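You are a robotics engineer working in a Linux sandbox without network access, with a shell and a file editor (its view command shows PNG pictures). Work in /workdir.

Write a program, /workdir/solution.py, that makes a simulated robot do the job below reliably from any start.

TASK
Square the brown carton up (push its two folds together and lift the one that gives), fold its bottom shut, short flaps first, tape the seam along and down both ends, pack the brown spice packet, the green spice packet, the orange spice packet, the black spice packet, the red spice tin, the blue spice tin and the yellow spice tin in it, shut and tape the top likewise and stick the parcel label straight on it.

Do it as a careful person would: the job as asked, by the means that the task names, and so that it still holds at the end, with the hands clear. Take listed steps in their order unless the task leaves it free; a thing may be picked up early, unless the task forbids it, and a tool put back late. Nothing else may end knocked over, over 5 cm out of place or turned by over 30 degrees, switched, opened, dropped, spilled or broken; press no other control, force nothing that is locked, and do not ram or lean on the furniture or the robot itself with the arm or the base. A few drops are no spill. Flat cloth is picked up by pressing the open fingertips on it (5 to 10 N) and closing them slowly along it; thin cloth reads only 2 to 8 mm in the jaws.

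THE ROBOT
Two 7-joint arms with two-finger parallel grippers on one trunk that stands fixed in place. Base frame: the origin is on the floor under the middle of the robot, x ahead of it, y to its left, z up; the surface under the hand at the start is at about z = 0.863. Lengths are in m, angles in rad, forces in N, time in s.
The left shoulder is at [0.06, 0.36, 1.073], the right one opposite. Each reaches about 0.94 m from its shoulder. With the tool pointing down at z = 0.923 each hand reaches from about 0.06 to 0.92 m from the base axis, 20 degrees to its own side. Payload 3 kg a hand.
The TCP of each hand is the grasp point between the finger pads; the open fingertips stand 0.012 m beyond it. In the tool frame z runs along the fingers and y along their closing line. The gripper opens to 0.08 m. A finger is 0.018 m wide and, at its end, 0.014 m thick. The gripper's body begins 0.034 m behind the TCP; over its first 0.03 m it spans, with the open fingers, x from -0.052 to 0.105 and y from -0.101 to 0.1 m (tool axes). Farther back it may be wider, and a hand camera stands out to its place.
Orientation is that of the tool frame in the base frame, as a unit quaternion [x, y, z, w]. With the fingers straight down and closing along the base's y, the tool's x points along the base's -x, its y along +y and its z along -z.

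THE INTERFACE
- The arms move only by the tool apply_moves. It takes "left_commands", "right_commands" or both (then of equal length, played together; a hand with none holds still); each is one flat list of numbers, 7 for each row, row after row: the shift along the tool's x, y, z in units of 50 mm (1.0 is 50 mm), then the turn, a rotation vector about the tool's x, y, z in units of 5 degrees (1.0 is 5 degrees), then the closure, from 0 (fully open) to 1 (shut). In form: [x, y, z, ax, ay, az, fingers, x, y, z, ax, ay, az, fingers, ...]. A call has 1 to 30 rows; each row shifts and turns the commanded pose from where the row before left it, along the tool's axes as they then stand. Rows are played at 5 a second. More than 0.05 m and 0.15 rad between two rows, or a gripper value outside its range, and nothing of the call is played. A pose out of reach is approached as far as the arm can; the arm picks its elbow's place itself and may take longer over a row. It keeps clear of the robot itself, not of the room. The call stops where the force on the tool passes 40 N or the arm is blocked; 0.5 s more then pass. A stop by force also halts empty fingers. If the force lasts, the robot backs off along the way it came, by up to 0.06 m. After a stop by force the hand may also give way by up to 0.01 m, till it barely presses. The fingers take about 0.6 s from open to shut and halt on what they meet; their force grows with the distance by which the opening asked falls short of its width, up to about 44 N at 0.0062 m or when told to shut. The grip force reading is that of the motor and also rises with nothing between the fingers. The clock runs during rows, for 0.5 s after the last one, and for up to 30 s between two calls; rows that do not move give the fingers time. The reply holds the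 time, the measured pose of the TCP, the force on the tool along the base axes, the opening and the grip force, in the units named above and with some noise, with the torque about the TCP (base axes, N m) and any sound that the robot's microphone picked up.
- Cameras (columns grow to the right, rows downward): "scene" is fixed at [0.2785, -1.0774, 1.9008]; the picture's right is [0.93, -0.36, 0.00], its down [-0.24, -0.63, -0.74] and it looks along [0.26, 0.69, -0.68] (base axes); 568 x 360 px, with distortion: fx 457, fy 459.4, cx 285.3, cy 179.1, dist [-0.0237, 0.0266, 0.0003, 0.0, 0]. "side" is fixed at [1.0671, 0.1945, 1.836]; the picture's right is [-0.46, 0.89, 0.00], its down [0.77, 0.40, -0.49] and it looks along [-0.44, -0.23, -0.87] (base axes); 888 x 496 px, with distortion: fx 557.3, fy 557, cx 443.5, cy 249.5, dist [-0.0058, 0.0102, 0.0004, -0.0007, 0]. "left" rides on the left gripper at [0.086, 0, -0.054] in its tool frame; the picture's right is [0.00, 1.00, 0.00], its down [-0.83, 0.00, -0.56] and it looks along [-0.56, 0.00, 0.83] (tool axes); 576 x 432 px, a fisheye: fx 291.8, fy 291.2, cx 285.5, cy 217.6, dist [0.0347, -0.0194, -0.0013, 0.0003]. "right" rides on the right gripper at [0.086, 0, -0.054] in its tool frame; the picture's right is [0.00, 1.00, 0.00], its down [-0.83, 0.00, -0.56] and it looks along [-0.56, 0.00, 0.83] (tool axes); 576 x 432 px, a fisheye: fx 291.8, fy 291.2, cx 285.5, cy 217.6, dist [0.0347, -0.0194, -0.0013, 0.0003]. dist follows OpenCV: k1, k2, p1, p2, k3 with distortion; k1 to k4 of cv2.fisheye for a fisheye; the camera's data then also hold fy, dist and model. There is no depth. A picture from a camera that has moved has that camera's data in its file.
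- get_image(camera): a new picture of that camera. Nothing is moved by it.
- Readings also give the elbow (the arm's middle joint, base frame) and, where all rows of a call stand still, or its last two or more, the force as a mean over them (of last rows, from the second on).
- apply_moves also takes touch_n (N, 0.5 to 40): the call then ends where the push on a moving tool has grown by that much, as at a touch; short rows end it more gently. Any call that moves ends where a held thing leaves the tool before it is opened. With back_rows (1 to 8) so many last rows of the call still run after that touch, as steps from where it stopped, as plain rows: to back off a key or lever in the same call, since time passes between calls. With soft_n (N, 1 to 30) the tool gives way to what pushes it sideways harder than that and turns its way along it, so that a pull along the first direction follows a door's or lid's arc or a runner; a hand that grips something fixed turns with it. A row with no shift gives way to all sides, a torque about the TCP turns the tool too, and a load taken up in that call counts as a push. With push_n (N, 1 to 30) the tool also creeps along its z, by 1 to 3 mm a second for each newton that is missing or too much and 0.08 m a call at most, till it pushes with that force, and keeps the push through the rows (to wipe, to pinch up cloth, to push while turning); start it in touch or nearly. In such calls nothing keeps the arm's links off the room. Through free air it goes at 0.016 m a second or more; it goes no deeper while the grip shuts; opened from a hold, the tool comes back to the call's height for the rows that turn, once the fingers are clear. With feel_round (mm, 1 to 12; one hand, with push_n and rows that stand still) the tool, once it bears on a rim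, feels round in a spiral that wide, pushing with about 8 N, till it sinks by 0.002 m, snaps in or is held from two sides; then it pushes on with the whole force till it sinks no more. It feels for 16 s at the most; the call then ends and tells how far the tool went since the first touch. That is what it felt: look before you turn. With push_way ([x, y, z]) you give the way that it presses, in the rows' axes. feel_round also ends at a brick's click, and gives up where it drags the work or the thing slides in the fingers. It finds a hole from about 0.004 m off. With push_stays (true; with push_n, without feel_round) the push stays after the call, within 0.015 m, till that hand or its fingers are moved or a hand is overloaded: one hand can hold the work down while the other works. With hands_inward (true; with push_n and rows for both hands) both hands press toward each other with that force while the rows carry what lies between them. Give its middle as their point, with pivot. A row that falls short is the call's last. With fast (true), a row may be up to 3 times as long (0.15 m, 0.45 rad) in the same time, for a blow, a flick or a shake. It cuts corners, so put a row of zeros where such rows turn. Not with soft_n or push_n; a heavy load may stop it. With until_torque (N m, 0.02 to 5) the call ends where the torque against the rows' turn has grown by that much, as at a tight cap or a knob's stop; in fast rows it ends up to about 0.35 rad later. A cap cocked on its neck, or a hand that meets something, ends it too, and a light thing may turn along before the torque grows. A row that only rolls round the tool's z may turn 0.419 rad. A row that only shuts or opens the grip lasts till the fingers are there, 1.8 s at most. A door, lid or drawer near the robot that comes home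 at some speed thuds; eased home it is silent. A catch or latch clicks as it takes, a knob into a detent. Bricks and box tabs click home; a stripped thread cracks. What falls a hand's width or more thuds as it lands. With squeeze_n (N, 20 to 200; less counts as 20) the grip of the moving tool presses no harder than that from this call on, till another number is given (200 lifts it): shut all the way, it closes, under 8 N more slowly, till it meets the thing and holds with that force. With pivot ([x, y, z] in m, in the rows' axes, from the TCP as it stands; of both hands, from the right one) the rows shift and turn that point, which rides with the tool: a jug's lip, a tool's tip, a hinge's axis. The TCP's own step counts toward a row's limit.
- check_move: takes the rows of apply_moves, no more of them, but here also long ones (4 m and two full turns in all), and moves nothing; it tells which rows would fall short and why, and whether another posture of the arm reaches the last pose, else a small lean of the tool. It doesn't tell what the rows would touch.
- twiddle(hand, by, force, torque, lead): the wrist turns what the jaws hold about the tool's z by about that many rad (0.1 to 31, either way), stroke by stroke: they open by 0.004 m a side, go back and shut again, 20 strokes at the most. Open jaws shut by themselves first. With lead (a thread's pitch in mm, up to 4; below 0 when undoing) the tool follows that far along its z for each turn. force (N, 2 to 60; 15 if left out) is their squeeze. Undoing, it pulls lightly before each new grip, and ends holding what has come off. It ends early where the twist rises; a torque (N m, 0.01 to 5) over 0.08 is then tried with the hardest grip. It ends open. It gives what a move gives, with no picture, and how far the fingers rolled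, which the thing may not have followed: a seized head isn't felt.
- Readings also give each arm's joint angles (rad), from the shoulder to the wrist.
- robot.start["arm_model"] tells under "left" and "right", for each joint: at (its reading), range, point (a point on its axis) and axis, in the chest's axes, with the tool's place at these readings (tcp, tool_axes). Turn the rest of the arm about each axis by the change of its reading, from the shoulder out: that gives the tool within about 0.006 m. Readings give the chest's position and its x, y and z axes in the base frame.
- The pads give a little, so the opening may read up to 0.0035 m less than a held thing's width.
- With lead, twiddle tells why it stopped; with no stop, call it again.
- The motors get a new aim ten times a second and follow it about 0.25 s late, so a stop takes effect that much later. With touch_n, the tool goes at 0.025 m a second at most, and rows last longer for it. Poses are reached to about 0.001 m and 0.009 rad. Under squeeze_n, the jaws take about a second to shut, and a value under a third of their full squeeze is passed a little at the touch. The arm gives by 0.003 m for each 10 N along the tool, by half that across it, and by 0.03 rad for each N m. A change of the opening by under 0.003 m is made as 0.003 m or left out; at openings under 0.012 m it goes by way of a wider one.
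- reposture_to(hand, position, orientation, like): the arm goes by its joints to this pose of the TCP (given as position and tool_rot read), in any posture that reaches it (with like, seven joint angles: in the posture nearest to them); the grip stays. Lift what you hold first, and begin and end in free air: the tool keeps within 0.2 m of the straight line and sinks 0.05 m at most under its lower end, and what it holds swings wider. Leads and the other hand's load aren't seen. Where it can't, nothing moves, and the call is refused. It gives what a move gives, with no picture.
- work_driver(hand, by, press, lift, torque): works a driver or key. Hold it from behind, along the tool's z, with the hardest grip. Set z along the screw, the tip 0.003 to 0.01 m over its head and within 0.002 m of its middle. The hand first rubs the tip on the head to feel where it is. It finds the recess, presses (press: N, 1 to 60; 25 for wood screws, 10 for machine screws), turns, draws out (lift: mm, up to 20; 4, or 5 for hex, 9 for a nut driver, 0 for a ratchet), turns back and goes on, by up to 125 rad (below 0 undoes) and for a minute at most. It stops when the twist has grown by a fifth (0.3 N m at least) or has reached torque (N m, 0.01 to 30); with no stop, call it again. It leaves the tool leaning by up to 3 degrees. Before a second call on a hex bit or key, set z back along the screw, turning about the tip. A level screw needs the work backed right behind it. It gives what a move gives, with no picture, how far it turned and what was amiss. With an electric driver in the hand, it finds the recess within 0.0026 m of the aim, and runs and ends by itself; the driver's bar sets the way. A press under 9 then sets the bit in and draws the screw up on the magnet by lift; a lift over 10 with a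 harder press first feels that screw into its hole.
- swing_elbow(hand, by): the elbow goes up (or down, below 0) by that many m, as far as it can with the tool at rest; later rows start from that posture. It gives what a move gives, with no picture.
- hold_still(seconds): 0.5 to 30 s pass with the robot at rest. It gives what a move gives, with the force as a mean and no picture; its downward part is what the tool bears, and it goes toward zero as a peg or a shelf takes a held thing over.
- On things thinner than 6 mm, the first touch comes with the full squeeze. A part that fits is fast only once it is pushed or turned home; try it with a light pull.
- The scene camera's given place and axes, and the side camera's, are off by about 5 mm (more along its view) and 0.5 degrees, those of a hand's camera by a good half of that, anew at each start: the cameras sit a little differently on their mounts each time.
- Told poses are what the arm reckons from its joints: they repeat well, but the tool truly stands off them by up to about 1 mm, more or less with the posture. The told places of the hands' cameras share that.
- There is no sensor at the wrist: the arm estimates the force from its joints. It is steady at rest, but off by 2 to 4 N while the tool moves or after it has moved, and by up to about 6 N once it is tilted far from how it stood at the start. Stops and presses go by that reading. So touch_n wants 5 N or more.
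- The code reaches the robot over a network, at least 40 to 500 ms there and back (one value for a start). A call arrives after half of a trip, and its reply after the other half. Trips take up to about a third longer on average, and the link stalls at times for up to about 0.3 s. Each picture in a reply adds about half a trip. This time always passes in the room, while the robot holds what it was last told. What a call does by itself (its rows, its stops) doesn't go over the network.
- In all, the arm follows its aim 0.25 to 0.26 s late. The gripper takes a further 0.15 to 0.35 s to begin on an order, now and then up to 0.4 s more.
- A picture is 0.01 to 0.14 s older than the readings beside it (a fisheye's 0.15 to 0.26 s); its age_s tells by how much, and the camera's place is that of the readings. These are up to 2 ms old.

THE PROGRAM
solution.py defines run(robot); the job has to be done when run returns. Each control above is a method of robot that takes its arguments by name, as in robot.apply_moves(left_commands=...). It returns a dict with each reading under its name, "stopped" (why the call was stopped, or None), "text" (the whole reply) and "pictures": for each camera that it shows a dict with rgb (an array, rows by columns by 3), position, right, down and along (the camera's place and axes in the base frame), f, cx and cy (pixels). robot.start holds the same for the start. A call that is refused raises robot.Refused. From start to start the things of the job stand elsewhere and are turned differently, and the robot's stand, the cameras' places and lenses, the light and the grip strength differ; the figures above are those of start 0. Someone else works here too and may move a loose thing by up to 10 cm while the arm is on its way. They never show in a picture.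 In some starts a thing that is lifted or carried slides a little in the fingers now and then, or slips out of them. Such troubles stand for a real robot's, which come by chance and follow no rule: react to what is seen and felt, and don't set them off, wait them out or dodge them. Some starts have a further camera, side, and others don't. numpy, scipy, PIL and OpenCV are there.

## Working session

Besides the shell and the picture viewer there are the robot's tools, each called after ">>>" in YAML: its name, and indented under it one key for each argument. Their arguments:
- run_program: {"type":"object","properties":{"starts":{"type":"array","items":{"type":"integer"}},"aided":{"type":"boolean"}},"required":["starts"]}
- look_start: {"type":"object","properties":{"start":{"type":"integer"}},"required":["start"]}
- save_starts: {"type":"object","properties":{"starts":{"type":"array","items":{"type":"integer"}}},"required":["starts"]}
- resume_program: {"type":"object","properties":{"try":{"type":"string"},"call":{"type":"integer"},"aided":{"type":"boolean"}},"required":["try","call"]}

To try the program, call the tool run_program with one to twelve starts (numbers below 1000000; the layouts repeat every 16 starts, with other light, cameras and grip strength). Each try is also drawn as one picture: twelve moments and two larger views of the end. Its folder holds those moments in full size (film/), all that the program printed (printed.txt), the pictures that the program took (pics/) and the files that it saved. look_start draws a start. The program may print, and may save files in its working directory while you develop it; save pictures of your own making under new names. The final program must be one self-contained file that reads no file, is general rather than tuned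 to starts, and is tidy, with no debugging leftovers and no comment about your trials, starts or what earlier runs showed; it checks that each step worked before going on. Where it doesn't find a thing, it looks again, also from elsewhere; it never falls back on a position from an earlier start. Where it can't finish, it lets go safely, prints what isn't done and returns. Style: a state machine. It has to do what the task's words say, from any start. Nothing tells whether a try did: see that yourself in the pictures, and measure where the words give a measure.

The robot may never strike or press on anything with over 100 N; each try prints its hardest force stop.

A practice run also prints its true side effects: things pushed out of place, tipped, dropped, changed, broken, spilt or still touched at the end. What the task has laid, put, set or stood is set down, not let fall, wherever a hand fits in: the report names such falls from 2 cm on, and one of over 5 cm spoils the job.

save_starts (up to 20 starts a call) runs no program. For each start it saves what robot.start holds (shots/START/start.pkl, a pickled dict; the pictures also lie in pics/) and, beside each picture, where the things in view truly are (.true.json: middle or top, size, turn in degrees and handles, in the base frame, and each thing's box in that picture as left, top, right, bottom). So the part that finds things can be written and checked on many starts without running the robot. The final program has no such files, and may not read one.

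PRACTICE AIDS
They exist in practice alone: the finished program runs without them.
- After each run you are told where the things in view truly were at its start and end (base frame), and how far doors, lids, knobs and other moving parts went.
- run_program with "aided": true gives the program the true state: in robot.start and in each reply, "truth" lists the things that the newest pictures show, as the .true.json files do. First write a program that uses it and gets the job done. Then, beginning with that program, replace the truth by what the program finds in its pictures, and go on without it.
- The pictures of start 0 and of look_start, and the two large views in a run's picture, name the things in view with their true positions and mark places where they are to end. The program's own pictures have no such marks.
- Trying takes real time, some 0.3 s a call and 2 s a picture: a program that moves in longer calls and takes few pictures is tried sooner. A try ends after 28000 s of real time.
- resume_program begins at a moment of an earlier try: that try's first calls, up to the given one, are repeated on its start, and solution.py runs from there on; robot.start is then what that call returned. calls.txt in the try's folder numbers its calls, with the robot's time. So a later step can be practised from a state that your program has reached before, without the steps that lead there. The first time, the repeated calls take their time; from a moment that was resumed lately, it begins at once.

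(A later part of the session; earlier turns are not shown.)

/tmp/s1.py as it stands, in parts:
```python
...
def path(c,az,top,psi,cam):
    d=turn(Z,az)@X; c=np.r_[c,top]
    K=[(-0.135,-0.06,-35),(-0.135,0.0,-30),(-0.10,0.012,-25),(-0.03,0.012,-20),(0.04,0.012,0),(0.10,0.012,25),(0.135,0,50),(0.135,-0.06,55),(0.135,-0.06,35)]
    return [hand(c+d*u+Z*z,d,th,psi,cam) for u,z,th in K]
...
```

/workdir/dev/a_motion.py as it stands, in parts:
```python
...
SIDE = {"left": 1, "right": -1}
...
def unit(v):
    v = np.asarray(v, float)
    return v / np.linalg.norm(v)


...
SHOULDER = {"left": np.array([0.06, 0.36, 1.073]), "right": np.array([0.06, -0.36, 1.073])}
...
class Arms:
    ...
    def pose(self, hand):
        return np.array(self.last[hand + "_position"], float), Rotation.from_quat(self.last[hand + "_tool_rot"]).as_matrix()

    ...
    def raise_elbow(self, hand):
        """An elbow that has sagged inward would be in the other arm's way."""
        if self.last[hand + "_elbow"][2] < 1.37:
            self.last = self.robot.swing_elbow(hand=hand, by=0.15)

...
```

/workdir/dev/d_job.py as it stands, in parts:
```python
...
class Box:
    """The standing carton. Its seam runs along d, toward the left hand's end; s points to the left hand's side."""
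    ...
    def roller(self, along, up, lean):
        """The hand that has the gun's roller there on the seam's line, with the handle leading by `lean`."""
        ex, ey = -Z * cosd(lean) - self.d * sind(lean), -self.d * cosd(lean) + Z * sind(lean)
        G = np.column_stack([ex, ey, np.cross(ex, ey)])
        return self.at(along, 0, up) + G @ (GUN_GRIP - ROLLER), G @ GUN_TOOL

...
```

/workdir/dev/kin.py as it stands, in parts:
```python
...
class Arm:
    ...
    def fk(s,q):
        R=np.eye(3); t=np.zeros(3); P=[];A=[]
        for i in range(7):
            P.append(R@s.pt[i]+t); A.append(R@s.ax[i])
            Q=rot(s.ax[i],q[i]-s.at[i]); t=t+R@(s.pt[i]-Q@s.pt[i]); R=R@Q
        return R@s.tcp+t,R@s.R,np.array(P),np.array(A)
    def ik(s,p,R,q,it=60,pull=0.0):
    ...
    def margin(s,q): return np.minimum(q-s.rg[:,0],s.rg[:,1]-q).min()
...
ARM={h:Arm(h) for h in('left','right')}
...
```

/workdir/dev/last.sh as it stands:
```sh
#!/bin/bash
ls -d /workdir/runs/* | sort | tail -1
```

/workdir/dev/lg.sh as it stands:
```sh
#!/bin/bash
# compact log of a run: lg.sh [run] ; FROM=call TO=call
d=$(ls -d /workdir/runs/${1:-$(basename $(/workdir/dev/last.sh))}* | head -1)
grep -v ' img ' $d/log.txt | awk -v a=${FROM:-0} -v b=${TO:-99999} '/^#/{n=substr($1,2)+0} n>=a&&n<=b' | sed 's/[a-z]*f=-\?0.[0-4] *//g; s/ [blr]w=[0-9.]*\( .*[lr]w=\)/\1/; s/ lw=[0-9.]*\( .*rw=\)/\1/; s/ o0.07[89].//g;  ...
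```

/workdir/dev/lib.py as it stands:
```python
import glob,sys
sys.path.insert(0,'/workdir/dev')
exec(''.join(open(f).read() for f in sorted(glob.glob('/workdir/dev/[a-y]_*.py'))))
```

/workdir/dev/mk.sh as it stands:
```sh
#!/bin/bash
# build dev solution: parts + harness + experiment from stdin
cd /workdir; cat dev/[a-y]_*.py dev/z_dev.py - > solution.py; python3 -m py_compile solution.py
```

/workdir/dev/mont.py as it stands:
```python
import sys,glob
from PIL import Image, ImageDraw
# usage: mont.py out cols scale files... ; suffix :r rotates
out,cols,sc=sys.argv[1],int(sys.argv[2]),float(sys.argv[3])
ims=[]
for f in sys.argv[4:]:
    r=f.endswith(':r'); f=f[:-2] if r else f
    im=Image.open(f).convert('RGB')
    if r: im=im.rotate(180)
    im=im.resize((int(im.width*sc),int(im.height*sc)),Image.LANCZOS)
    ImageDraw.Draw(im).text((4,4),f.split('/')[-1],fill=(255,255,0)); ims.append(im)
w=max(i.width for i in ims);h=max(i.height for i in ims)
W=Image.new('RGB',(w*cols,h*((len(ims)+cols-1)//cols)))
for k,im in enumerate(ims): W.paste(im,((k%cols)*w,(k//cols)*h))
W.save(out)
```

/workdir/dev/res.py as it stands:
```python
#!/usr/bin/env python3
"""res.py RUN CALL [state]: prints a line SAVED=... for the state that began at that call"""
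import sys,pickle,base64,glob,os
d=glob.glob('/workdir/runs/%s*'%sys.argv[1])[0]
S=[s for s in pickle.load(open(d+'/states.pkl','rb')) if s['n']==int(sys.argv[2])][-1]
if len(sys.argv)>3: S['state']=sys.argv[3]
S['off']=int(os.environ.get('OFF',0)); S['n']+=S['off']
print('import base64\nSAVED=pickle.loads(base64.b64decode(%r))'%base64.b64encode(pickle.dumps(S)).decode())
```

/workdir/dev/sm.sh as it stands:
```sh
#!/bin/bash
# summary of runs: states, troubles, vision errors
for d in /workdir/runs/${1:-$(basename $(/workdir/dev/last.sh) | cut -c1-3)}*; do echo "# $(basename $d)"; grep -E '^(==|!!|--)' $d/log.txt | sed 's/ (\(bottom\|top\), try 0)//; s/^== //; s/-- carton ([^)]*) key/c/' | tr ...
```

```bash
cd /workdir && W=190 SED='s/ [a-z]*[fw]=[-0-9.]*//g' dev/lg.sh
```

```text
#132 hold_still t372 L(0.5307,0.2121,1.3048) F(0.5,0.8,2.0) R(0.5298,-0.2104,1.3117) F(-1.1,1.1,-0.4) C(0.523,-0.067,0.999) y-10 t90  
#133  t374 L(0.3883,0.1632,1.1875) F(1.4,0.8,0.2) R(0.6812,-0.1231,1.1882) F(-1.5,-0.1,0.8) C(0.523,-0.067,0.999) y-10 t90  
#136 swing_elbow t377 L(0.3887,0.1632,1.1874) F(1.2,0.7,0.9) C(0.523,-0.067,0.999) y-10 t90  left hand out of reach, approached as far as the arm can: row 1
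#137 swing_elbow t378 R(0.6812,-0.1231,1.1880) F(-1.2,-0.8,1.3) C(0.523,-0.067,0.999) y-10 t90  right hand out of reach, approached as far as the arm can: row 1
-- carton (0.539,0.018,170.255) key 90 err(1,0,0.3)
-- tape 25 27 33 32 37 31 33 33 33 34 35 34 34 35 36 36
== flip (bottom, try 0) @137
#138  t382 L(0.5676,0.1834,1.1449) F(0.2,-0.1,2.3) R(0.5106,-0.1464,1.1455) F(0.1,0.1,-0.9) C(0.523,-0.067,0.999) y-10 t90  
#139  t386 L(0.5586,0.1355,0.9783) F(1.7,0.8,2.0) R(0.5196,-0.0972,0.9787) F(-1.1,-3.1,2.0) C(0.523,-0.067,0.999) y-10 t90  
#140  t387 L(0.5596,0.1353,0.9776) F(1.1,0.4,1.5) R(0.5190,-0.0993,0.9779) F(-0.7,-1.6,2.2) C(0.523,-0.067,0.999) y-10 t90  
#141  t389 L(0.5573,0.1200,0.9780) F(1.2,8.8,3.4) R(0.5227,-0.0845,0.9776) F(-2.3,-9.4,0.8) C(0.523,-0.068,0.999) y-10 t90  
#142  t392 L(0.5577,0.1171,1.0524) F(2.3,9.6,1.1) R(0.5234,-0.0816,1.0520) F(-2.0,-9.1,-0.7) C(0.524,-0.068,1.039) y-10 t90  
#143  t399 L(0.5573,0.1170,1.0520) F(1.4,10.0,2.4) R(0.5234,-0.0818,1.0522) F(-2.6,-10.1,-0.1) C(0.524,-0.068,1.065) y170 t90  
#144  t401 L(0.5572,0.1171,1.0526) F(3.6,9.4,2.1) R(0.5234,-0.0817,1.0522) F(-2.8,-10.0,-0.4) C(0.528,-0.068,1.064) y170 t90  
#145  t404 L(0.5578,0.1195,0.9572) F(1.3,7.6,2.6) R(0.5221,-0.0836,0.9566) F(-1.5,-9.5,1.7) C(0.528,-0.068,0.915) y170 t90  
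#146  t405 L(0.5570,0.1196,0.9472) F(1.9,7.8,3.0) R(0.5223,-0.0838,0.9468) F(-1.4,-8.7,1.7) C(0.528,-0.068,0.915) y170 t90  
#147  t410 L(0.5682,0.2077,1.1537) F(1.1,0.2,0.5) R(0.5037,-0.1711,1.1539) F(-0.6,0.2,-1.8) C(0.528,-0.068,0.915) y170 t90  
== present (top, try 0) @147
#148  t416 L(0.5307,0.2093,1.3124) F(1.9,-0.3,1.5) R(0.5304,-0.2112,1.3127) F(0.2,-0.9,-0.3) C(0.528,-0.068,0.915) y170 t90  
-- carton (0.543,0.016,170.438) key 0 err(15,84,0.4)
#151  t423 L(0.4273,0.0418,1.0911) F(-0.5,0.4,2.5) o0.0709 R(0.6628,-0.0051,1.0838) F(-0.1,0.5,0.3) o0.0709 C(0.528,-0.068,0.915) y170 t90  left hand out of reach, approached as far as the a
#152  t426 L(0.4274,0.0423,1.0409) F(-0.7,-1.0,4.0) o0.0709 R(0.6633,-0.0044,1.0321) F(0.0,-0.2,0.6) o0.0709 C(0.528,-0.068,0.915) y170 t90  
#153  t429 L(0.4269,0.0422,1.0411) F(-3.6,-1.2,4.3) o0.0033 R(0.6637,-0.0044,1.0323) F(1.7,-0.7,0.5) o0.0033 C(0.530,-0.068,0.915) y170 t90  
#154  t433 L(0.4270,0.0283,1.0412) F(-0.5,-1.1,4.0) o0.0033 R(0.6172,-0.1242,1.0325) F(1.1,0.5,2.4) o0.0033 C(0.469,-0.118,0.915) y142 t90  
#155  t436 L(0.4276,0.0292,1.0915) F(-0.6,-1.3,1.1) R(0.6175,-0.1244,1.0823) F(-0.3,-0.2,-1.6) C(0.469,-0.118,0.915) y142 t90  
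#156  t439 L(0.5340,0.2200,1.3185) F(1.6,-0.6,3.1) R(0.5302,-0.2108,1.3127) F(-0.9,-1.0,0.1) C(0.469,-0.118,0.915) y142 t90 
-- carton (0.522,-0.050,142.234) key 0 err(-1,-0,0.2)
#159  t444 L(0.4698,0.2485,1.2600) F(-0.9,-0.9,2.9) C(0.469,-0.118,0.915) y142 t90  
#161  t448 L(0.7115,0.2094,1.2460) F(-0.5,-1.6,1.1) C(0.469,-0.118,0.915) y142 t90 
#163 swing_elbow t450 L(0.7114,0.2093,1.2458) F(-0.5,-1.7,1.0) C(0.469,-0.118,0.915) y142 t90 left hand out of reach, approached as far as the arm can: row 1
== pack (top, try 0) @163
#165  t457 L(0.7310,0.1787,0.9759) F(-1.2,-0.8,2.3) o0.0637 C(0.469,-0.118,0.915) y142 t90  
#167  t460 L(0.7258,0.1715,0.9292) F(-0.1,-1.1,3.0) o0.0637 C(0.469,-0.118,0.915) y142 t90  
#168  t462 L(0.7260,0.1717,0.8894) F(-0.1,-1.6,3.0) o0.0637 C(0.469,-0.118,0.915) y142 t90  
#170  t465 L(0.7259,0.1714,0.8898) F(-0.6,-1.3,1.1) o0.0432 C(0.469,-0.118,0.915) y142 t90  
#171  t467 L(0.7262,0.1715,0.9685) F(0.9,-1.8,1.5) o0.0432 C(0.469,-0.118,0.915) y142 t90  
#172  t473 L(0.5388,-0.0293,1.1128) F(1.1,-0.1,0.9) o0.0432 C(0.469,-0.118,0.915) y142 t90 
#173  t474 L(0.5401,-0.0287,1.1126) F(0.9,0.8,1.6) o0.0432 C(0.469,-0.118,0.915) y142 t90 
#174  t476 L(0.5398,-0.0289,1.0327) F(0.1,-0.4,2.0) o0.0432 C(0.469,-0.118,0.915) y142 t90 
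#175  t482 L(0.5397,-0.0289,0.9036) F(0.9,-1.0,1.5) o0.0432 C(0.469,-0.118,0.915) y142 t90  
#176  t484 L(0.5524,-0.0387,0.9037) F(-1.1,-0.5,0.9) o0.0432 C(0.471,-0.119,0.915) y142 t90  
#177  t486 L(0.5531,-0.0386,0.9331) F(-0.2,-0.3,1.2) o0.0541 C(0.471,-0.119,0.915) y142 t90  
#178  t489 L(0.5184,-0.0121,0.9333) F(0.2,-2.4,2.7) o0.0000 C(0.471,-0.119,0.915) y142 t90  
#179  t491 L(0.5181,-0.0121,0.9065) F(-1.7,-1.4,2.8) o0.0000 C(0.471,-0.119,0.915) y142 t90  
#180  t496 L(0.5528,-0.0382,0.9045) F(-1.0,-1.7,2.1) C(0.474,-0.121,0.915) y142 t90  
#181  t499 L(0.5400,-0.0280,1.1132) F(-0.5,-0.6,1.6) o0.0399 C(0.474,-0.121,0.915) y142 t90  
== pack (top, try 0) @181
#183  t507 L(0.5105,0.3162,0.9691) F(0.5,-0.1,2.2) o0.0630 C(0.474,-0.121,0.915) y142 t90  
#184  t508 L(0.5105,0.3162,0.9691) F(0.5,-0.2,2.3) o0.0630 C(0.474,-0.121,0.915) y142 t90  
#186  t510 L(0.5113,0.3165,0.9293) F(0.5,0.3,3.0) o0.0630 C(0.474,-0.121,0.915) y142 t90  
#187  t513 L(0.5109,0.3163,0.8889) F(0.2,-0.7,2.3) o0.0630 C(0.474,-0.121,0.915) y142 t90  
#189  t516 L(0.5109,0.3162,0.8890) F(0.1,-0.7,2.4) o0.0432 C(0.474,-0.121,0.915) y142 t90  
#190  t518 L(0.5108,0.3160,0.9689) F(-1.8,-0.8,0.7) o0.0432 C(0.474,-0.121,0.915) y142 t90  
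#191  t524 L(0.5453,-0.0327,1.1128) F(0.6,-0.7,1.7) o0.0432 C(0.474,-0.121,0.915) y142 t90 
#192  t525 L(0.5462,-0.0333,1.1141) F(0.0,-1.2,1.5) o0.0432 C(0.474,-0.121,0.915) y142 t90 
#193  t527 L(0.5461,-0.0330,1.0332) F(0.4,0.0,1.9) o0.0432 C(0.474,-0.121,0.915) y142 t90 
#194  t533 L(0.5460,-0.0326,0.9051) F(1.4,-0.7,0.9) o0.0432 C(0.474,-0.121,0.915) y142 t90  
#195  t535 L(0.5233,-0.0152,0.9044) F(1.7,-0.9,2.3) o0.0432 C(0.474,-0.121,0.915) y142 t90  
#196  t538 L(0.5298,-0.0201,0.9343) F(-0.9,-1.6,4.3) o0.0541 C(0.474,-0.121,0.915) y142 t90  
#197  t541 L(0.5586,-0.0425,0.9337) F(-1.2,-1.1,2.1) o0.0000 C(0.475,-0.122,0.915) y142 t90  
#198  t543 L(0.5586,-0.0422,0.9064) F(0.3,-1.1,3.4) o0.0000 C(0.476,-0.122,0.915) y142 t90  
#199  t548 L(0.5335,-0.0228,0.9047) F(0.3,-1.5,1.9) C(0.475,-0.122,0.915) y142 t90  
#200  t551 L(0.5459,-0.0324,1.1143) F(0.1,-0.5,1.5) o0.0399 C(0.475,-0.122,0.915) y142 t90 
== pack (top, try 0) @200
#202  t557 L(0.8092,0.2339,0.9702) F(-0.5,0.2,2.1) o0.0630 C(0.475,-0.122,0.915) y142 t90  
#204  t560 L(0.8096,0.2345,0.9288) F(-1.6,-0.2,1.4) o0.0630 C(0.475,-0.122,0.915) y142 t90  
#205  t562 L(0.8093,0.2339,0.8889) F(0.1,-0.3,2.9) o0.0630 C(0.475,-0.122,0.915) y142 t90  
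#207  t565 L(0.8093,0.2339,0.8893) F(0.2,-0.3,2.8) o0.0432 C(0.475,-0.122,0.915) y142 t90  
#208  t567 L(0.8092,0.2340,0.9689) F(-0.1,0.0,0.9) o0.0432 C(0.475,-0.122,0.915) y142 t90  
#209  t571 L(0.5470,-0.0344,1.1131) F(0.2,-1.2,0.8) o0.0432 C(0.475,-0.122,0.915) y142 t90 
#210  t573 L(0.5469,-0.0342,1.1128) F(-0.5,-1.0,1.4) o0.0432 C(0.475,-0.122,0.915) y142 t90 
#211  t575 L(0.5472,-0.0346,1.0325) F(0.2,-0.6,1.2) o0.0432 C(0.475,-0.122,0.915) y142 t90 
#212  t581 L(0.5474,-0.0347,0.9045) F(0.2,-1.5,1.1) o0.0432 C(0.475,-0.122,0.915) y142 t90  
#213  t583 L(0.5251,-0.0177,0.9047) F(-0.1,-1.4,2.5) o0.0432 C(0.475,-0.122,0.915) y142 t90  
#214  t586 L(0.5314,-0.0222,0.9333) F(-1.2,-1.8,1.2) o0.0541 C(0.475,-0.122,0.915) y142 t90  
#215  t589 L(0.5596,-0.0446,0.9334) F(1.1,-0.9,1.6) o0.0000 C(0.477,-0.123,0.915) y142 t90  
#216  t591 L(0.5592,-0.0444,0.9059) F(-0.2,-0.4,1.9) o0.0000 C(0.477,-0.123,0.915) y142 t90  
#217  t595 L(0.5352,-0.0251,0.9041) F(1.6,-1.1,1.8) o0.0000 C(0.477,-0.123,0.915) y142 t90  
#218  t598 L(0.5474,-0.0336,1.1140) F(-1.3,-2.7,2.4) o0.0399 C(0.477,-0.123,0.915) y142 t90 
== pack (top, try 0) @218
#220  t604 L(0.6228,0.3537,0.9678) F(-0.2,-0.6,2.7) o0.0630 C(0.477,-0.123,0.915) y142 t90  
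#222  t607 L(0.6229,0.3544,0.9294) F(-2.2,-1.2,2.7) o0.0630 C(0.477,-0.123,0.915) y142 t90  
#223  t609 L(0.6221,0.3548,0.8894) F(1.2,-3.1,3.0) o0.0630 C(0.477,-0.123,0.915) y142 t90  
#225  t612 L(0.6222,0.3547,0.8895) F(1.0,-3.1,3.0) o0.0432 C(0.477,-0.123,0.915) y142 t90  
#226  t614 L(0.6223,0.3546,0.9699) F(0.4,0.2,0.6) o0.0432 C(0.477,-0.123,0.915) y142 t90  
#227  t618 L(0.5621,-0.0456,1.1134) F(-0.5,-0.4,2.8) o0.0432 C(0.477,-0.123,0.915) y142 t90 
#228  t620 L(0.5614,-0.0447,1.1134) F(-0.3,0.0,2.6) o0.0432 C(0.477,-0.123,0.915) y142 t90 
#229  t622 L(0.5607,-0.0444,1.0333) F(0.2,-0.5,1.3) o0.0432 C(0.477,-0.123,0.915) y142 t90 
#230  t628 L(0.5612,-0.0439,0.9045) F(-2.4,0.8,1.8) o0.0432 C(0.478,-0.124,0.915) y142 t90  
#231  t629 L(0.5613,-0.0440,0.9046) F(-1.9,0.5,1.1) o0.0432 C(0.478,-0.124,0.915) y142 t90  
#232  t632 L(0.5611,-0.0440,0.9329) F(0.7,-1.0,2.7) o0.0541 C(0.478,-0.124,0.915) y142 t90  
#233  t634 L(0.5487,-0.0344,1.1138) F(0.0,-1.9,1.7) o0.0403 C(0.478,-0.124,0.915) y142 t90 
== pack (top, try 0) @233
#235  t642 L(0.5863,0.2254,0.9696) F(0.6,-1.4,3.3) o0.0663 C(0.478,-0.124,0.915) y142 t90  
#237  t644 L(0.5890,0.2253,0.9295) F(0.4,-1.4,3.1) o0.0663 C(0.478,-0.124,0.915) y142 t90  
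#238  t647 L(0.5894,0.2250,0.8891) F(0.3,-0.1,2.8) o0.0663 C(0.478,-0.124,0.915) y142 t90  
#240  t650 L(0.5894,0.2247,0.8894) F(-0.1,-0.3,2.4) o0.0479 C(0.478,-0.124,0.915) y142 t90  
#241  t652 L(0.5888,0.2255,0.9695) F(-0.2,0.0,1.5) o0.0479 C(0.478,-0.124,0.915) y142 t90  
#242  t656 L(0.5170,-0.0787,1.1141) F(0.1,-0.8,0.9) o0.0479 C(0.478,-0.124,0.915) y142 t90 
#243  t657 L(0.5168,-0.0791,1.1125) F(-0.6,-1.0,1.7) o0.0479 C(0.478,-0.124,0.915) y142 t90 
#244  t659 L(0.5172,-0.0785,1.0327) F(1.0,-0.4,2.2) o0.0479 C(0.478,-0.124,0.915) y142 t90 
#245  t665 L(0.5172,-0.0786,0.9042) F(-1.1,-1.5,1.9) o0.0479 C(0.478,-0.124,0.915) y142 t90  
#246  t666 L(0.5293,-0.0879,0.9037) F(-0.4,0.2,1.1) o0.0479 C(0.478,-0.124,0.915) y142 t90  
#247  t669 L(0.5297,-0.0880,0.9333) F(1.0,-1.8,2.3) o0.0591 C(0.478,-0.124,0.915) y142 t90  
#248  t672 L(0.4949,-0.0612,0.9328) F(-0.8,-0.5,3.4) o0.0000 C(0.478,-0.124,0.915) y142 t90  
#249  t674 L(0.4948,-0.0613,0.9064) F(-0.5,-2.7,5.8) o0.0000 C(0.478,-0.124,0.915) y142 t90  
#250  t680 L(0.5294,-0.0889,0.9044) F(0.2,-0.9,2.2) o0.0719 C(0.478,-0.124,0.915) y142 t90  
#251  t683 L(0.5163,-0.0792,1.1133) F(-0.1,-2.0,1.9) o0.0399 C(0.478,-0.124,0.915) y142 t90 
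== pack (top, try 0) @251
#253  t689 L(0.4473,0.2092,0.9692) F(-1.0,-1.6,3.6) o0.0660 C(0.478,-0.124,0.915) y142 t90  
#255  t692 L(0.4427,0.2141,0.9290) F(0.4,-1.2,2.4) o0.0660 C(0.478,-0.124,0.915) y142 t90  
#256  t694 L(0.4424,0.2139,0.8891) F(-0.7,-2.7,2.8) o0.0660 C(0.478,-0.124,0.915) y142 t90  
#258  t697 L(0.4424,0.2139,0.8893) F(-0.8,-2.8,2.9) o0.0479 C(0.478,-0.124,0.915) y142 t90  
#259  t699 L(0.4424,0.2136,0.9693) F(0.0,-0.6,2.7) o0.0479 C(0.478,-0.124,0.915) y142 t90  
#260  t703 L(0.5166,-0.0784,1.1126) F(0.7,-1.5,2.6) o0.0479 C(0.478,-0.124,0.915) y142 t90 
#261  t705 L(0.5169,-0.0776,1.1134) F(0.6,-1.2,1.8) o0.0479 C(0.478,-0.124,0.915) y142 t90 
#262  t706 L(0.5175,-0.0774,1.0341) F(0.6,0.2,2.1) o0.0479 C(0.478,-0.124,0.915) y142 t90 
#263  t713 L(0.5181,-0.0773,0.9049) F(0.5,-2.1,2.6) o0.0479 C(0.478,-0.124,0.915) y142 t90  
#264  t714 L(0.4957,-0.0594,0.9047) F(-0.7,-1.1,3.0) o0.0479 C(0.478,-0.124,0.915) y142 t90  
#265  t718 L(0.5019,-0.0645,0.9340) F(-1.1,-1.7,4.4) o0.0587 C(0.478,-0.124,0.915) y142 t90  
#266  t720 L(0.5307,-0.0872,0.9342) F(-0.4,-1.1,2.9) o0.0000 C(0.478,-0.124,0.915) y142 t90  
#267  t722 L(0.5302,-0.0871,0.9063) F(1.1,-1.8,4.3) o0.0000 C(0.478,-0.124,0.915) y142 t90  
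#268  t727 L(0.5046,-0.0671,0.9051) F(1.1,0.0,3.9) o0.0719 C(0.478,-0.124,0.915) y142 t90  
#269  t730 L(0.5162,-0.0775,1.1140) F(0.1,-0.6,1.8) o0.0403 C(0.478,-0.124,0.915) y142 t90 
== pack (top, try 0) @269
#271  t736 L(0.6682,0.2799,0.9716) F(0.9,-2.4,3.4) o0.0660 C(0.478,-0.124,0.915) y142 t90 
#273  t738 L(0.6659,0.2789,0.9291) F(-1.7,-1.6,3.7) o0.0660 C(0.478,-0.124,0.915) y142 t90  
#274  t741 L(0.6664,0.2788,0.8889) F(-0.1,-0.8,2.9) o0.0660 C(0.478,-0.124,0.915) y142 t90  
#276  t744 L(0.6665,0.2790,0.8892) F(0.6,-0.4,3.0) o0.0472 C(0.478,-0.124,0.915) y142 t90  
#277  t746 L(0.6667,0.2782,0.9693) F(-0.3,-0.8,1.1) o0.0472 C(0.478,-0.124,0.915) y142 t90 
#278  t751 L(0.5170,-0.0797,1.1125) F(-0.9,-1.3,2.3) o0.0472 C(0.478,-0.124,0.915) y142 t90 
#279  t752 L(0.5171,-0.0779,1.1129) F(-0.7,-0.7,2.6) o0.0472 C(0.478,-0.124,0.915) y142 t90 
#280  t754 L(0.5169,-0.0771,1.0327) F(-0.5,-0.7,2.8) o0.0472 C(0.478,-0.124,0.915) y142 t90 
#281  t760 L(0.5176,-0.0773,0.9038) F(0.0,-1.2,2.1) o0.0472 C(0.478,-0.124,0.915) y142 t90  
#282  t761 L(0.5176,-0.0775,0.9041) F(0.1,-1.2,2.1) o0.0472 C(0.478,-0.124,0.915) y142 t90  
#283  t764 L(0.5170,-0.0770,0.9334) F(0.2,-0.2,2.6) o0.0584 C(0.478,-0.124,0.915) y142 t90  
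#284  t767 L(0.5173,-0.0766,1.1133) F(0.2,-1.1,2.9) o0.0403 C(0.478,-0.124,0.915) y142 t90 
== fold (top, try 0) @284
== end @284
```

```bash
cd /workdir
python3 - <<'E'
p='dev/a_motion.py'; s=open(p).read()
s=s.replace('''        if self.last[hand + "_elbow"][2] < 1.37:
''','''        p, R = self.pose(hand)
        inward = SIDE[hand] * unit(np.cross(p - 0.21 * R[:, 2] - SHOULDER[hand], Z))
        if (self.last[hand + "_elbow"] - SHOULDER[hand]) @ inward > 0.05:
''')
open(p,'w').write(s)
E
python3 dev/mont.py v/m.png 3 0.75 $(ls runs/063*/pics/*right.png | tail -n 7 | sed -n '1p;4p;7p' | sed 's/$/:r/') $(ls runs/063*/pics/*left.png | tail -n 2 | sed 's/$/:r/') $(ls runs/063*/film/* | tail -n 1)
(dev/res.py 063 284; echo "def run(robot): dev(robot,SAVED)") | dev/mk.sh
```

```text
(no output)
```

View /workdir/v/m.png

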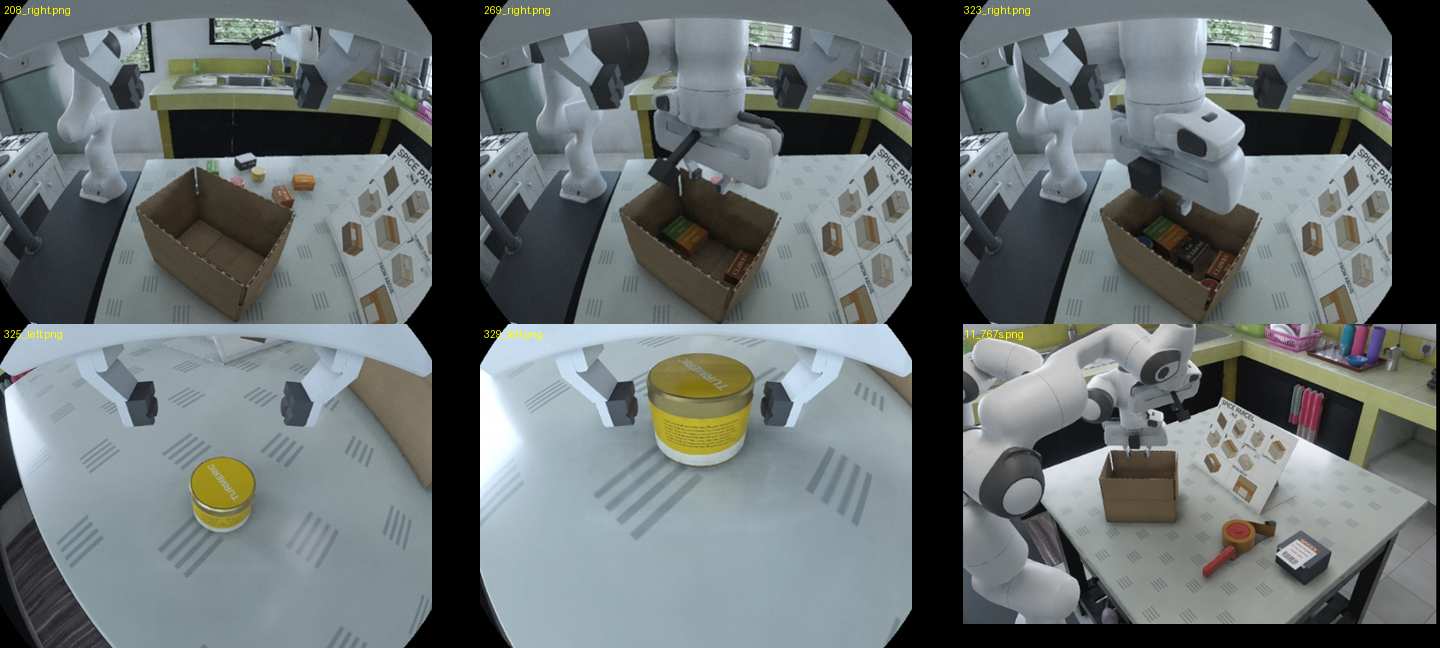

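>>> resume_program:
  try: "063_start18"
  call: 284
  aided: true

```text
start 18: the program ran to its end; ended at 930 s after 58 calls; force stops 0; side effects: parcel back top is still touched; parcel gun is still touched; picture: runs/064_start18/film.png
truly, at the start (base frame, m): brown carton middle [0.689, -0.019, 0.865], turned -90.0 degrees; spice packet middle [0.726, 0.163, 0.882], turned -81.0 degrees; brown carton inside top [0.644, -0.019, 0.951], turned -90.0 degrees; spice packet middle [0.905, 0.153, 0.882], turned -33.0 degrees; spice packet middle [0.818, 0.232, 0.882], turned -5.0 degrees; spice packet middle [0.631, 0.359, 0.882], turned -154.0 degrees; spice tin middle [0.589, 0.224, 0.882], turned 125.0 degrees; spice tin middle [0.443, 0.213, 0.882], turned -155.0 degrees; spice tin middle [0.667, 0.278, 0.882], turned -15.0 degrees; parcel label middle [0.746, -0.591, 0.938], turned -89.0 degrees; brown carton back bottom flap middle [0.596, -0.19, 0.875], turned to 0.0 degrees (shut 90.0, open 0.0); brown carton right bottom flap middle [0.601, -0.225, 0.868], turned to -0.0 degrees (shut 90.0, open 0.0); brown carton front bottom flap middle [0.595, -0.02, 0.865], turned to 0.0 degrees (shut 90.0, open 0.0); brown carton left bottom flap middle [0.598, 0.015, 0.872], turned to 0.0 degrees (shut 90.0, open 0.0); brown carton back wall middle [0.69, -0.189, 0.875], turned to 178.0 degrees (shut 90.0, open 0.0); brown carton left wall middle [0.688, 0.016, 0.872], turned to 2.0 degrees (shut 90.0, open 0.0)
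truly, at the end (base frame, m): brown carton middle [0.523, -0.065, 0.915], turned 170.0 degrees; spice packet middle [0.63, 0.043, 0.889], turned 84.0 degrees; spice packet middle [0.452, 0.073, 0.889], turned 78.0 degrees; spice packet middle [0.496, 0.065, 0.889], turned 78.0 degrees; spice packet middle [0.558, 0.055, 0.887], turned -100.0 degrees; spice tin middle [0.625, -0.022, 0.89], turned 83.0 degrees; spice tin middle [0.445, 0.01, 0.89], turned 159.0 degrees; spice tin middle [0.535, -0.006, 0.886], turned -68.0 degrees; parcel label middle [0.746, -0.591, 0.938], turned -89.0 degrees; brown carton back top flap middle [0.544, 0.064, 0.966], turned to 90.3 degrees (shut 90.0, open 0.0); red tape gun middle [0.333, 0.056, 1.018], turned -10.0 degrees; brown carton back wall middle [0.552, 0.106, 0.915], turned to 90.9 degrees (shut 90.0, open 0.0); brown carton right top flap middle [0.46, 0.035, 0.962], turned to 90.0 degrees (shut 90.0, open 0.0); brown carton front top flap middle [0.531, -0.022, 0.966], turned to 90.3 degrees (shut 90.0, open 0.0); brown carton back bottom flap middle [0.544, 0.064, 0.865], turned to 90.0 degrees (shut 90.0, open 0.0); brown carton left top flap middle [0.615, 0.006, 0.962], turned to 90.0 degrees (shut 90.0, open 0.0)
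truly, parts that move: brown carton back bottom flap turns from 90 (shut) to 0 (open) degrees: 0 at the start, 0 to 90.3 on the way, 90 at the end; brown carton right bottom flap turns from 90 (shut) to 0 (open) degrees: -0 at the start, -0 to 90 on the way, 89.7 at the end; brown carton front bottom flap turns from 90 (shut) to 0 (open) degrees: 0 at the start, 0 to 90.3 on the way, 90 at the end; brown carton left bottom flap turns from 90 (shut) to 0 (open) degrees: 0 at the start, 0 to 90 on the way, 89.7 at the end; brown carton back wall turns from 90 (shut) to 0 (open) degrees: 178 at the start, 90.9 to 178 on the way, 90.9 at the end; brown carton left wall turns from 90 (shut) to 0 (open) degrees: 2 at the start, 2 to 89.1 on the way, 89.1 at the end; brown carton right wall turns from 90 (shut) to 0 (open) degrees: 89.1 at the start, 89.1 to 89.1 on the way, 89.1 at the end; brown carton front top flap turns from 90 (shut) to 0 (open) degrees: -0.2 at the start, -0.2 to 90.3 on the way, 90.3 at the end
tape: a pose was out of reach
```

```bash
cd /workdir && W=170 SED='s/ C([^)]*) y[-0-9]* t90//; s/ [a-z]*\(bf\|w\)=[-0-9.]*//g' dev/lg.sh
```

```text
#285 hold_still t768 L(0.5172,-0.0770,1.1132) F(0.4,-1.1,3.2) o0.0403 R(0.5304,-0.2109,1.3126) F(-0.1,-0.7,-0.4) btf=1.2 ftf=1.2 ltf=-1.5 
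== fold (top, try 0) @285
#286  t772 L(0.5308,0.2111,1.3128) F(0.7,-0.2,2.3) R(0.5304,-0.2108,1.3127) F(0.6,-1.0,1.3) btf=1.2 ftf=1.2 ltf=-1.5 
-- carton (0.532,-0.057,141.742) key 0 err(-0,-1,-0.3)
#289  t778 L(0.4358,0.0192,1.0822) F(0.5,-1.8,2.3) o0.0700 R(0.6280,-0.1338,1.0820) F(2.4,-0.5,-1.6) o0.0700 btf=1.2 ftf=1.2 ltf=-1.5  
#290  t781 L(0.4369,0.0187,1.0320) F(-1.3,0.1,3.1) o0.0700 R(0.6279,-0.1340,1.0321) F(0.8,-0.7,2.1) o0.0700 btf=1.2 ftf=1.2 ltf=-1.5  
#291  t783 L(0.4370,0.0191,1.0322) F(-0.3,0.2,3.1) o0.0036 R(0.6275,-0.1339,1.0323) F(-0.4,-1.7,1.9) o0.0033 btf=1.2 ftf=1.2 ltf=-0.5  
#292  t788 L(0.4156,0.0426,1.0323) F(0.8,0.4,4.6) o0.0033 R(0.6551,-0.0016,1.0325) F(0.1,-3.0,-2.2) o0.0033 btf=1.2 ftf=1.2  
#293  t790 L(0.4151,0.0428,1.0823) F(1.3,-2.3,2.1) R(0.6553,-0.0019,1.0825) F(0.9,-0.7,-0.2) btf=1.2 ftf=1.2  
#294  t794 L(0.5308,0.2103,1.3126) F(1.2,-0.4,3.1) R(0.5299,-0.2108,1.3121) F(-0.2,-0.3,-0.3) btf=1.2 ftf=1.2  
-- carton (0.536,0.021,170.460) key 0 err(14,85,0.5)
#297  t800 L(0.3404,0.0554,1.0749) F(-0.4,-1.4,2.5) R(0.7279,-0.0118,1.0854) F(0.4,-0.1,-0.8) btf=1.2 ftf=1.2  
#298  t801 L(0.3397,0.0540,1.0744) F(0.8,-1.1,2.5) R(0.7285,-0.0112,1.0856) F(1.5,-0.9,-0.9) btf=1.2 ftf=1.2  
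#299  t806 L(0.3952,0.0443,0.9658) F(2.0,-2.2,12.6) R(0.6786,-0.0019,0.9663) F(-3.1,2.1,9.9) btf=1.2 ltf=115.8 rtf=118.5  
#300 hold_still t811 L(0.3949,0.0445,0.9652) F(1.4,-2.6,11.4) R(0.6788,-0.0022,0.9654) F(-2.6,2.0,8.7) btf=1.2 ltf=118.4 rtf=120.8  
#301  t814 L(0.3794,0.0472,1.0848) F(0.3,-0.9,1.4) R(0.6888,-0.0041,1.0958) F(1.0,-0.8,-1.9) btf=1.2 ftf=1.2 ltf=69.2 rtf=70.7  
#302  t817 L(0.5437,0.0655,1.0274) F(-0.4,-1.5,3.3) R(0.5210,-0.0735,1.0717) F(0.4,-1.5,0.0) btf=1.2 ftf=1.2 ltf=69.2 rtf=70.7  
#303  t820 L(0.5438,0.0651,0.9678) F(2.8,-1.5,11.0) btf=1.1 ftf=1.2 ltf=97.0 rtf=97.3  
#304  t821 R(0.5213,-0.0725,1.0608) F(-0.2,-0.9,7.6) btf=1.2 ftf=1.4 ltf=97.0 rtf=97.3  
#305  t827 R(0.5293,-0.0255,0.9832) F(1.5,2.9,9.1) btf=1.5 ftf=88.9 ltf=97.1 rtf=97.7  
#306  t830 L(0.5522,0.1152,1.0710) F(-0.3,-0.5,2.0) btf=1.5 ftf=89.9 ltf=89.7 rtf=89.7  
#307  t832 L(0.5523,0.1138,1.0619) F(-0.1,1.4,10.6) btf=1.2 ftf=89.9 ltf=89.7 rtf=89.7  
#308  t836 L(0.5439,0.0669,0.9833) F(0.5,-6.2,11.0) btf=89.2 ftf=90.0 ltf=89.7 rtf=89.7  
#309 hold_still t839 L(0.5439,0.0669,0.9831) F(0.8,-6.4,10.6) R(0.5292,-0.0258,0.9826) F(1.3,2.3,7.8) btf=89.5 ftf=90.0 ltf=89.7 rtf=89.7  
#310  t842 L(0.5614,0.1699,1.0916) F(1.1,-0.3,2.9) R(0.5120,-0.1281,1.0925) F(0.4,1.0,-1.4) btf=49.4 ftf=52.6 ltf=88.1 rtf=87.9  
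== tape (top, try 0) @310
#311  t845 L(0.5310,0.2083,1.3118) F(-0.7,-2.0,1.7) R(0.5296,-0.2104,1.3121) F(0.1,-1.0,-0.3) btf=49.4 ftf=52.6 ltf=88.1 rtf=87.9  
#314 swing_elbow t848 R(0.5297,-0.2104,1.3119) F(0.0,-1.1,-1.0) btf=49.4 ftf=52.6 ltf=88.1 rtf=87.9  right hand out of reach, approached as far as the arm can: row 1
-- carton (0.539,0.021,170.053) key 60 err(16,86,0.1)
#315  t854 R(0.6058,-0.4389,1.0396) F(1.7,-1.1,-0.4) o0.0502 btf=49.4 ftf=52.6 ltf=88.1 rtf=87.9  
#317  t857 R(0.6097,-0.4380,0.9499) F(0.8,0.3,0.6) o0.0502 btf=49.4 ftf=52.6 ltf=88.1 rtf=87.9  
#318  t858 R(0.6074,-0.4394,0.9480) F(0.9,-0.7,-0.6) o0.0502 btf=49.4 ftf=52.6 ltf=88.1 rtf=87.9  
#319  t862 R(0.6080,-0.4392,0.8882) F(0.7,-0.4,1.0) o0.0502 btf=49.4 cd=0.0 ftf=52.6 rtf=87.9  
#320  t865 R(0.6272,-0.4365,0.8879) F(-1.1,-1.0,0.1) o0.0281 btf=49.4 cd=0.0 ftf=52.6 rtf=87.9  
#321  t868 R(0.6271,-0.4365,0.8878) F(-0.5,-1.0,-0.3) o0.0221 btf=49.4 cd=0.0 ftf=52.6 rtf=87.9  
#322  t871 R(0.6284,-0.4369,1.1381) F(-0.1,0.8,-5.7) o0.0221 btf=49.4 ftf=52.6 ltf=88.1 rtf=87.9  
#323  t877 L(0.4692,0.0325,1.0793) F(0.6,0.2,1.5) o0.0769 R(0.5501,-0.2026,1.2505) F(-1.8,-3.3,-4.9) o0.0221 btf=49.4 ftf=52.6 ltf=88.1 rtf=87.9  
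#324  t880 L(0.4688,0.0323,0.9821) F(-1.0,1.9,12.6) o0.0393 btf=90.2 ftf=90.2 rtf=89.9  
#325  t883 L(0.4688,0.0323,0.9819) F(0.2,-0.6,14.9) o0.0393 btf=90.3 ftf=90.3 rtf=90.0  
#326  t885 R(0.6401,0.0052,1.2588) F(-0.5,-2.8,-4.6) o0.0221 btf=90.3 ftf=90.3 rtf=90.0  
#327  t890 R(0.7320,-0.0096,1.0710) F(-0.5,-1.7,-3.4) o0.0221 btf=90.3 ftf=90.3 rtf=90.0  
#328  t891 R(0.7327,-0.0102,1.0715) F(-1.0,-1.5,-4.3) o0.0221 btf=90.3 ftf=90.3 rtf=90.0  
#329  t898 R(0.7102,-0.0049,1.1396) F(0.3,-3.5,-4.9) o0.0224 btf=90.3 ftf=90.3 rtf=90.0  heard: rip, snap, rip, rip
#330  t900 R(0.6175,0.0110,1.1527) F(-0.2,-1.8,-1.0) o0.0221 btf=90.3 ftf=90.3 rtf=90.0  heard: rip
#331  t902 R(0.6172,0.0113,1.1526) F(-0.4,-2.0,1.9) o0.0221 btf=90.3 ftf=90.3 rtf=90.0  
#332  t903 R(0.6172,0.0112,1.1526) F(-1.0,-1.8,4.6) o0.0221 btf=90.3 ftf=90.3 rtf=90.0  
#333  t905 R(0.6172,0.0112,1.1526) F(-1.4,-1.7,6.7) o0.0221 btf=90.3 ftf=90.3 rtf=90.0  
#334  t908 R(0.5512,0.0227,1.1522) F(1.7,-3.1,4.9) o0.0221 btf=90.3 ftf=90.3 rtf=90.0  heard: rip
#335  t912 L(0.5197,0.0862,0.9827) F(-1.9,-0.7,8.3) btf=90.3 ftf=90.3 ltf=90.0 rtf=90.0  
#336  t915 L(0.5197,0.0862,0.9825) F(-3.9,-0.5,17.4) btf=90.3 ftf=90.3 ltf=90.0 rtf=90.0  
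#337  t917 R(0.4634,0.0380,1.0978) F(-1.9,-3.7,4.7) o0.0224 btf=90.3 ftf=90.3 ltf=90.0 rtf=90.0  
#338  t922 R(0.3090,0.0646,1.0971) F(0.9,-3.0,1.1) o0.0224 btf=90.3 ftf=90.3 ltf=90.0 rtf=90.0  heard: rip, rip, rip
#339  t925 R(0.2786,0.0707,1.0785) F(-0.3,-2.3,-3.3) o0.0221 btf=90.3 ftf=90.3 ltf=90.0 rtf=90.0  
#340  t928 R(0.2971,0.0659,1.0273) F(-4.1,-2.1,-2.2) o0.0241 btf=90.3 ftf=90.3 ltf=90.0 rtf=90.0  heard: rip, snap, rip
#341  t929 R(0.2973,0.0664,1.0273) F(-3.3,-2.7,-2.9) o0.0241 btf=90.3 ftf=90.3 ltf=90.0 rtf=90.0  right hand out of reach, approached as far as the arm can: row 2 (row 2:
!! tape: a pose was out of reach
== end @342
```

```bash
cd /workdir && grep -h "out of reach" runs/064*/log.txt runs/063*/log.txt | grep -v swing | sed 's/ F(.*\(left\|right\) hand out/ \1 out/' | cut -c1-500; python3 - <<'E'
import json,numpy as np
for f,ns in (('064',range(337,342)),('061',range(114,119)),('063',(150,151,152))):
  import glob
  for l in open(glob.glob('/workdir/runs/%s*/readings.txt'%f)[0]):
    d=json.loads(l)
    if d['n'] in ns: print(f,d['n'],d['right_joint angles'],d['right_elbow'],d['left_joint angles'],d['left_elbow'])
E
python3 -c "
import sys; sys.path.insert(0,'dev'); import kin; print(kin.ARM['right'].rg.T)"
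```

```text
#341  t929 R(0.2973,0.0664,1.0273) right out of reach, approached as far as the arm can: row 2 (row 2: joint 5 at its end (1 is at the shoulder); short by 0.014 m and 0.0 rad)
!! tape: a pose was out of reach
#151  t423 L(0.4273,0.0418,1.0911) left out of reach, approached as far as the arm can: row 16 (row 16: the arm would meet the other arm; short by 0.012 m and 0.017 rad)
064 337 [-0.091, -0.215, 0.744, 2.489, 2.356, 0.878, -0.344] [0.0569, -0.3041, 1.395] [0.764, 0.054, -0.34, 2.295, 0.752, 0.812, -1.857] [0.1473, 0.3141, 1.384]
064 338 [0.188, -0.607, 0.85, 2.731, 2.717, 0.777, -0.265] [-0.085, -0.3251, 1.3639] [0.764, 0.054, -0.34, 2.295, 0.752, 0.812, -1.857] [0.1473, 0.3141, 1.384]
064 339 [0.23, -0.628, 0.913, 2.765, 2.833, 0.759, -0.295] [-0.0959, -0.33, 1.3581] [0.764, 0.054, -0.339, 2.295, 0.752, 0.812, -1.857] [0.1473, 0.3141, 1.384]
064 340 [0.586, -0.286, 0.447, 2.77, 2.855, 0.852, -0.689] [0.026, -0.3401, 1.397] [0.763, 0.056, -0.339, 2.293, 0.754, 0.812, -1.857] [0.1481, 0.3141, 1.384]
064 341 [0.586, -0.284, 0.447, 2.768, 2.857, 0.85, -0.689] [0.026, -0.3401, 1.397] [0.763, 0.054, -0.339, 2.293, 0.754, 0.812, -1.857] [0.1481, 0.3141, 1.384]
061 114 [0.585, -0.284, 0.113, 2.409, 2.234, 0.648, -0.243] [0.0461, -0.358, 1.3989] [-0.368, -0.091, 0.761, 2.211, 0.693, 1.005, -1.754] [0.109, 0.3181, 1.3931]
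061 115 [0.689, -0.553, 0.347, 2.592, 2.639, 0.459, -0.393] [-0.035, -0.4021, 1.383] [-0.368, -0.091, 0.759, 2.21, 0.693, 1.005, -1.754] [0.109, 0.3181, 1.3931]
061 116 [0.675, -0.583, 0.435, 2.635, 2.765, 0.469, -0.436] [-0.0491, -0.4028, 1.378] [-0.367, -0.091, 0.759, 2.211, 0.693, 1.005, -1.754] [0.109, 0.3181, 1.3931]
061 117 [0.618, -0.482, 0.443, 2.695, 2.798, 0.627, -0.518] [-0.0258, -0.378, 1.388] [-0.367, -0.089, 0.759, 2.21, 0.691, 1.004, -1.754] [0.1101, 0.318, 1.393]
061 118 [0.677, -0.674, 0.476, 2.536, 2.595, 0.314, -0.19] [-0.0732, -0.4178, 1.3658] [-0.367, -0.091, 0.757, 2.21, 0.693, 1.004, -1.756] [0.1101, 0.318, 1.393]
063 151 [0.637, 0.487, -0.138, 1.36, 0.068, 1.3, -0.908] [0.2441, -0.239, 1.314] [0.981, -0.209, -0.257, 2.244, -0.045, 1.094, -0.984] [0.0839, 0.3611, 1.3988]
063 152 [0.632, 0.511, -0.129, 1.452, 0.072, 1.183, -0.913] [0.249, -0.2351, 1.3079] [0.972, -0.155, -0.257, 2.325, -0.031, 0.963, -0.995] [0.0942, 0.3469, 1.398]
[[-2.86234 -1.72788 -2.86234  0.10472 -2.86234 -0.57596 -3.64774]
 [ 2.86234  1.72788  2.86234  3.03687  2.86234  3.12414  2.07694]]
```

```bash
cd /workdir && cat > /tmp/e.py <<'E'
exec(open('/workdir/dev/lib.py').read())
import kin
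A=kin.ARM['right']
def best(p,R,q0):
    # smallest J5 with elbow near top: scan J3
    out=[]
    for j3 in np.arange(-0.6,1.3,0.15):
        q=np.array(q0); q[2]=j3; q[0]=0.95-0.8*j3
        q,ok=A.ik(p,R,q)
        if ok: out.append((round(q[4],2),round(A.fk(q)[2][3][1],2),round(A.margin(q),2)))
    return out
for az,cx,cy in [(170,.537,.02),(175,.537,.02),(180,.537,.02),(170,.537,-.02),(170,.537,.05),(175,.537,-0.02),(175,.545,0.0),(180,.54,-0.02)]:
    b=Box((cx,cy,az),0.103)
    o=[]
    for key in ((0.15,-0.06,56),(0.143,-0.008,56)):
        q,ok=A.ik(*b.roller(*key),[0.586,-0.284,0.447,2.768,2.7,0.85,-0.689]); o.append((ok,np.round(q[[3,4,5]],2).tolist()))
    b=Box((cx,cy,az),0.187); p,R=b.roller(-0.16,0.06,-5); w=p-0.21*R[:,2]-SHOULDER['right']; a=w@R[:,2]
    q,ok=A.ik(p,R,[0.2,0.4,0,1.3,1.6,1.3,0]); 
    print(az,cx,cy,o,'start',round(math.hypot(np.linalg.norm(w-a*R[:,2])-0.088,a),3),ok,np.round(q,1))
b=Box((.537,.02,170),.103); print(best(*b.roller(0.15,-0.06,56),[0.586,-0.284,0.447,2.768,2.7,0.85,-0.689]))
E
python3 /tmp/e.py
```

```text
170 0.537 0.02 [(np.False_, [2.8, 2.86, 0.84]), (np.False_, [2.75, 2.86, 0.69])] start 0.626 True [ 0.3  0.4 -0.   1.4  1.4  1.1  1.5]
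175 0.537 0.02 [(True, [2.87, 2.79, 0.89]), (True, [2.83, 2.69, 0.75])] start 0.646 True [ 0.3  0.5 -0.   1.3  1.4  1.2  1.6]
180 0.537 0.02 [(True, [2.94, 2.59, 0.96]), (True, [2.9, 2.49, 0.84])] start 0.666 True [ 0.3  0.5 -0.   1.2  1.4  1.3  1.6]
170 0.537 -0.02 [(np.False_, [2.91, 2.86, 0.85]), (True, [2.86, 2.79, 0.7])] start 0.618 True [ 0.2  0.3 -0.   1.5  1.4  1.2  1.5]
170 0.537 0.05 [(np.False_, [2.71, 2.86, 0.83]), (np.False_, [2.67, 2.86, 0.69])] start 0.634 True [ 0.3  0.4 -0.   1.4  1.4  1.1  1.5]
175 0.537 -0.02 [(True, [2.98, 2.7, 0.91]), (True, [2.94, 2.59, 0.77])] start 0.638 True [ 0.3  0.4 -0.   1.3  1.4  1.3  1.5]
175 0.545 0.0 [(True, [2.91, 2.72, 0.91]), (True, [2.87, 2.62, 0.77])] start 0.649 True [ 0.3  0.5 -0.   1.3  1.4  1.2  1.6]
180 0.54 -0.02 [(np.False_, [3.04, 2.48, 0.99]), (True, [3.0, 2.37, 0.87])] start 0.66 True [ 0.3  0.5 -0.   1.2  1.4  1.3  1.6]
[]
```

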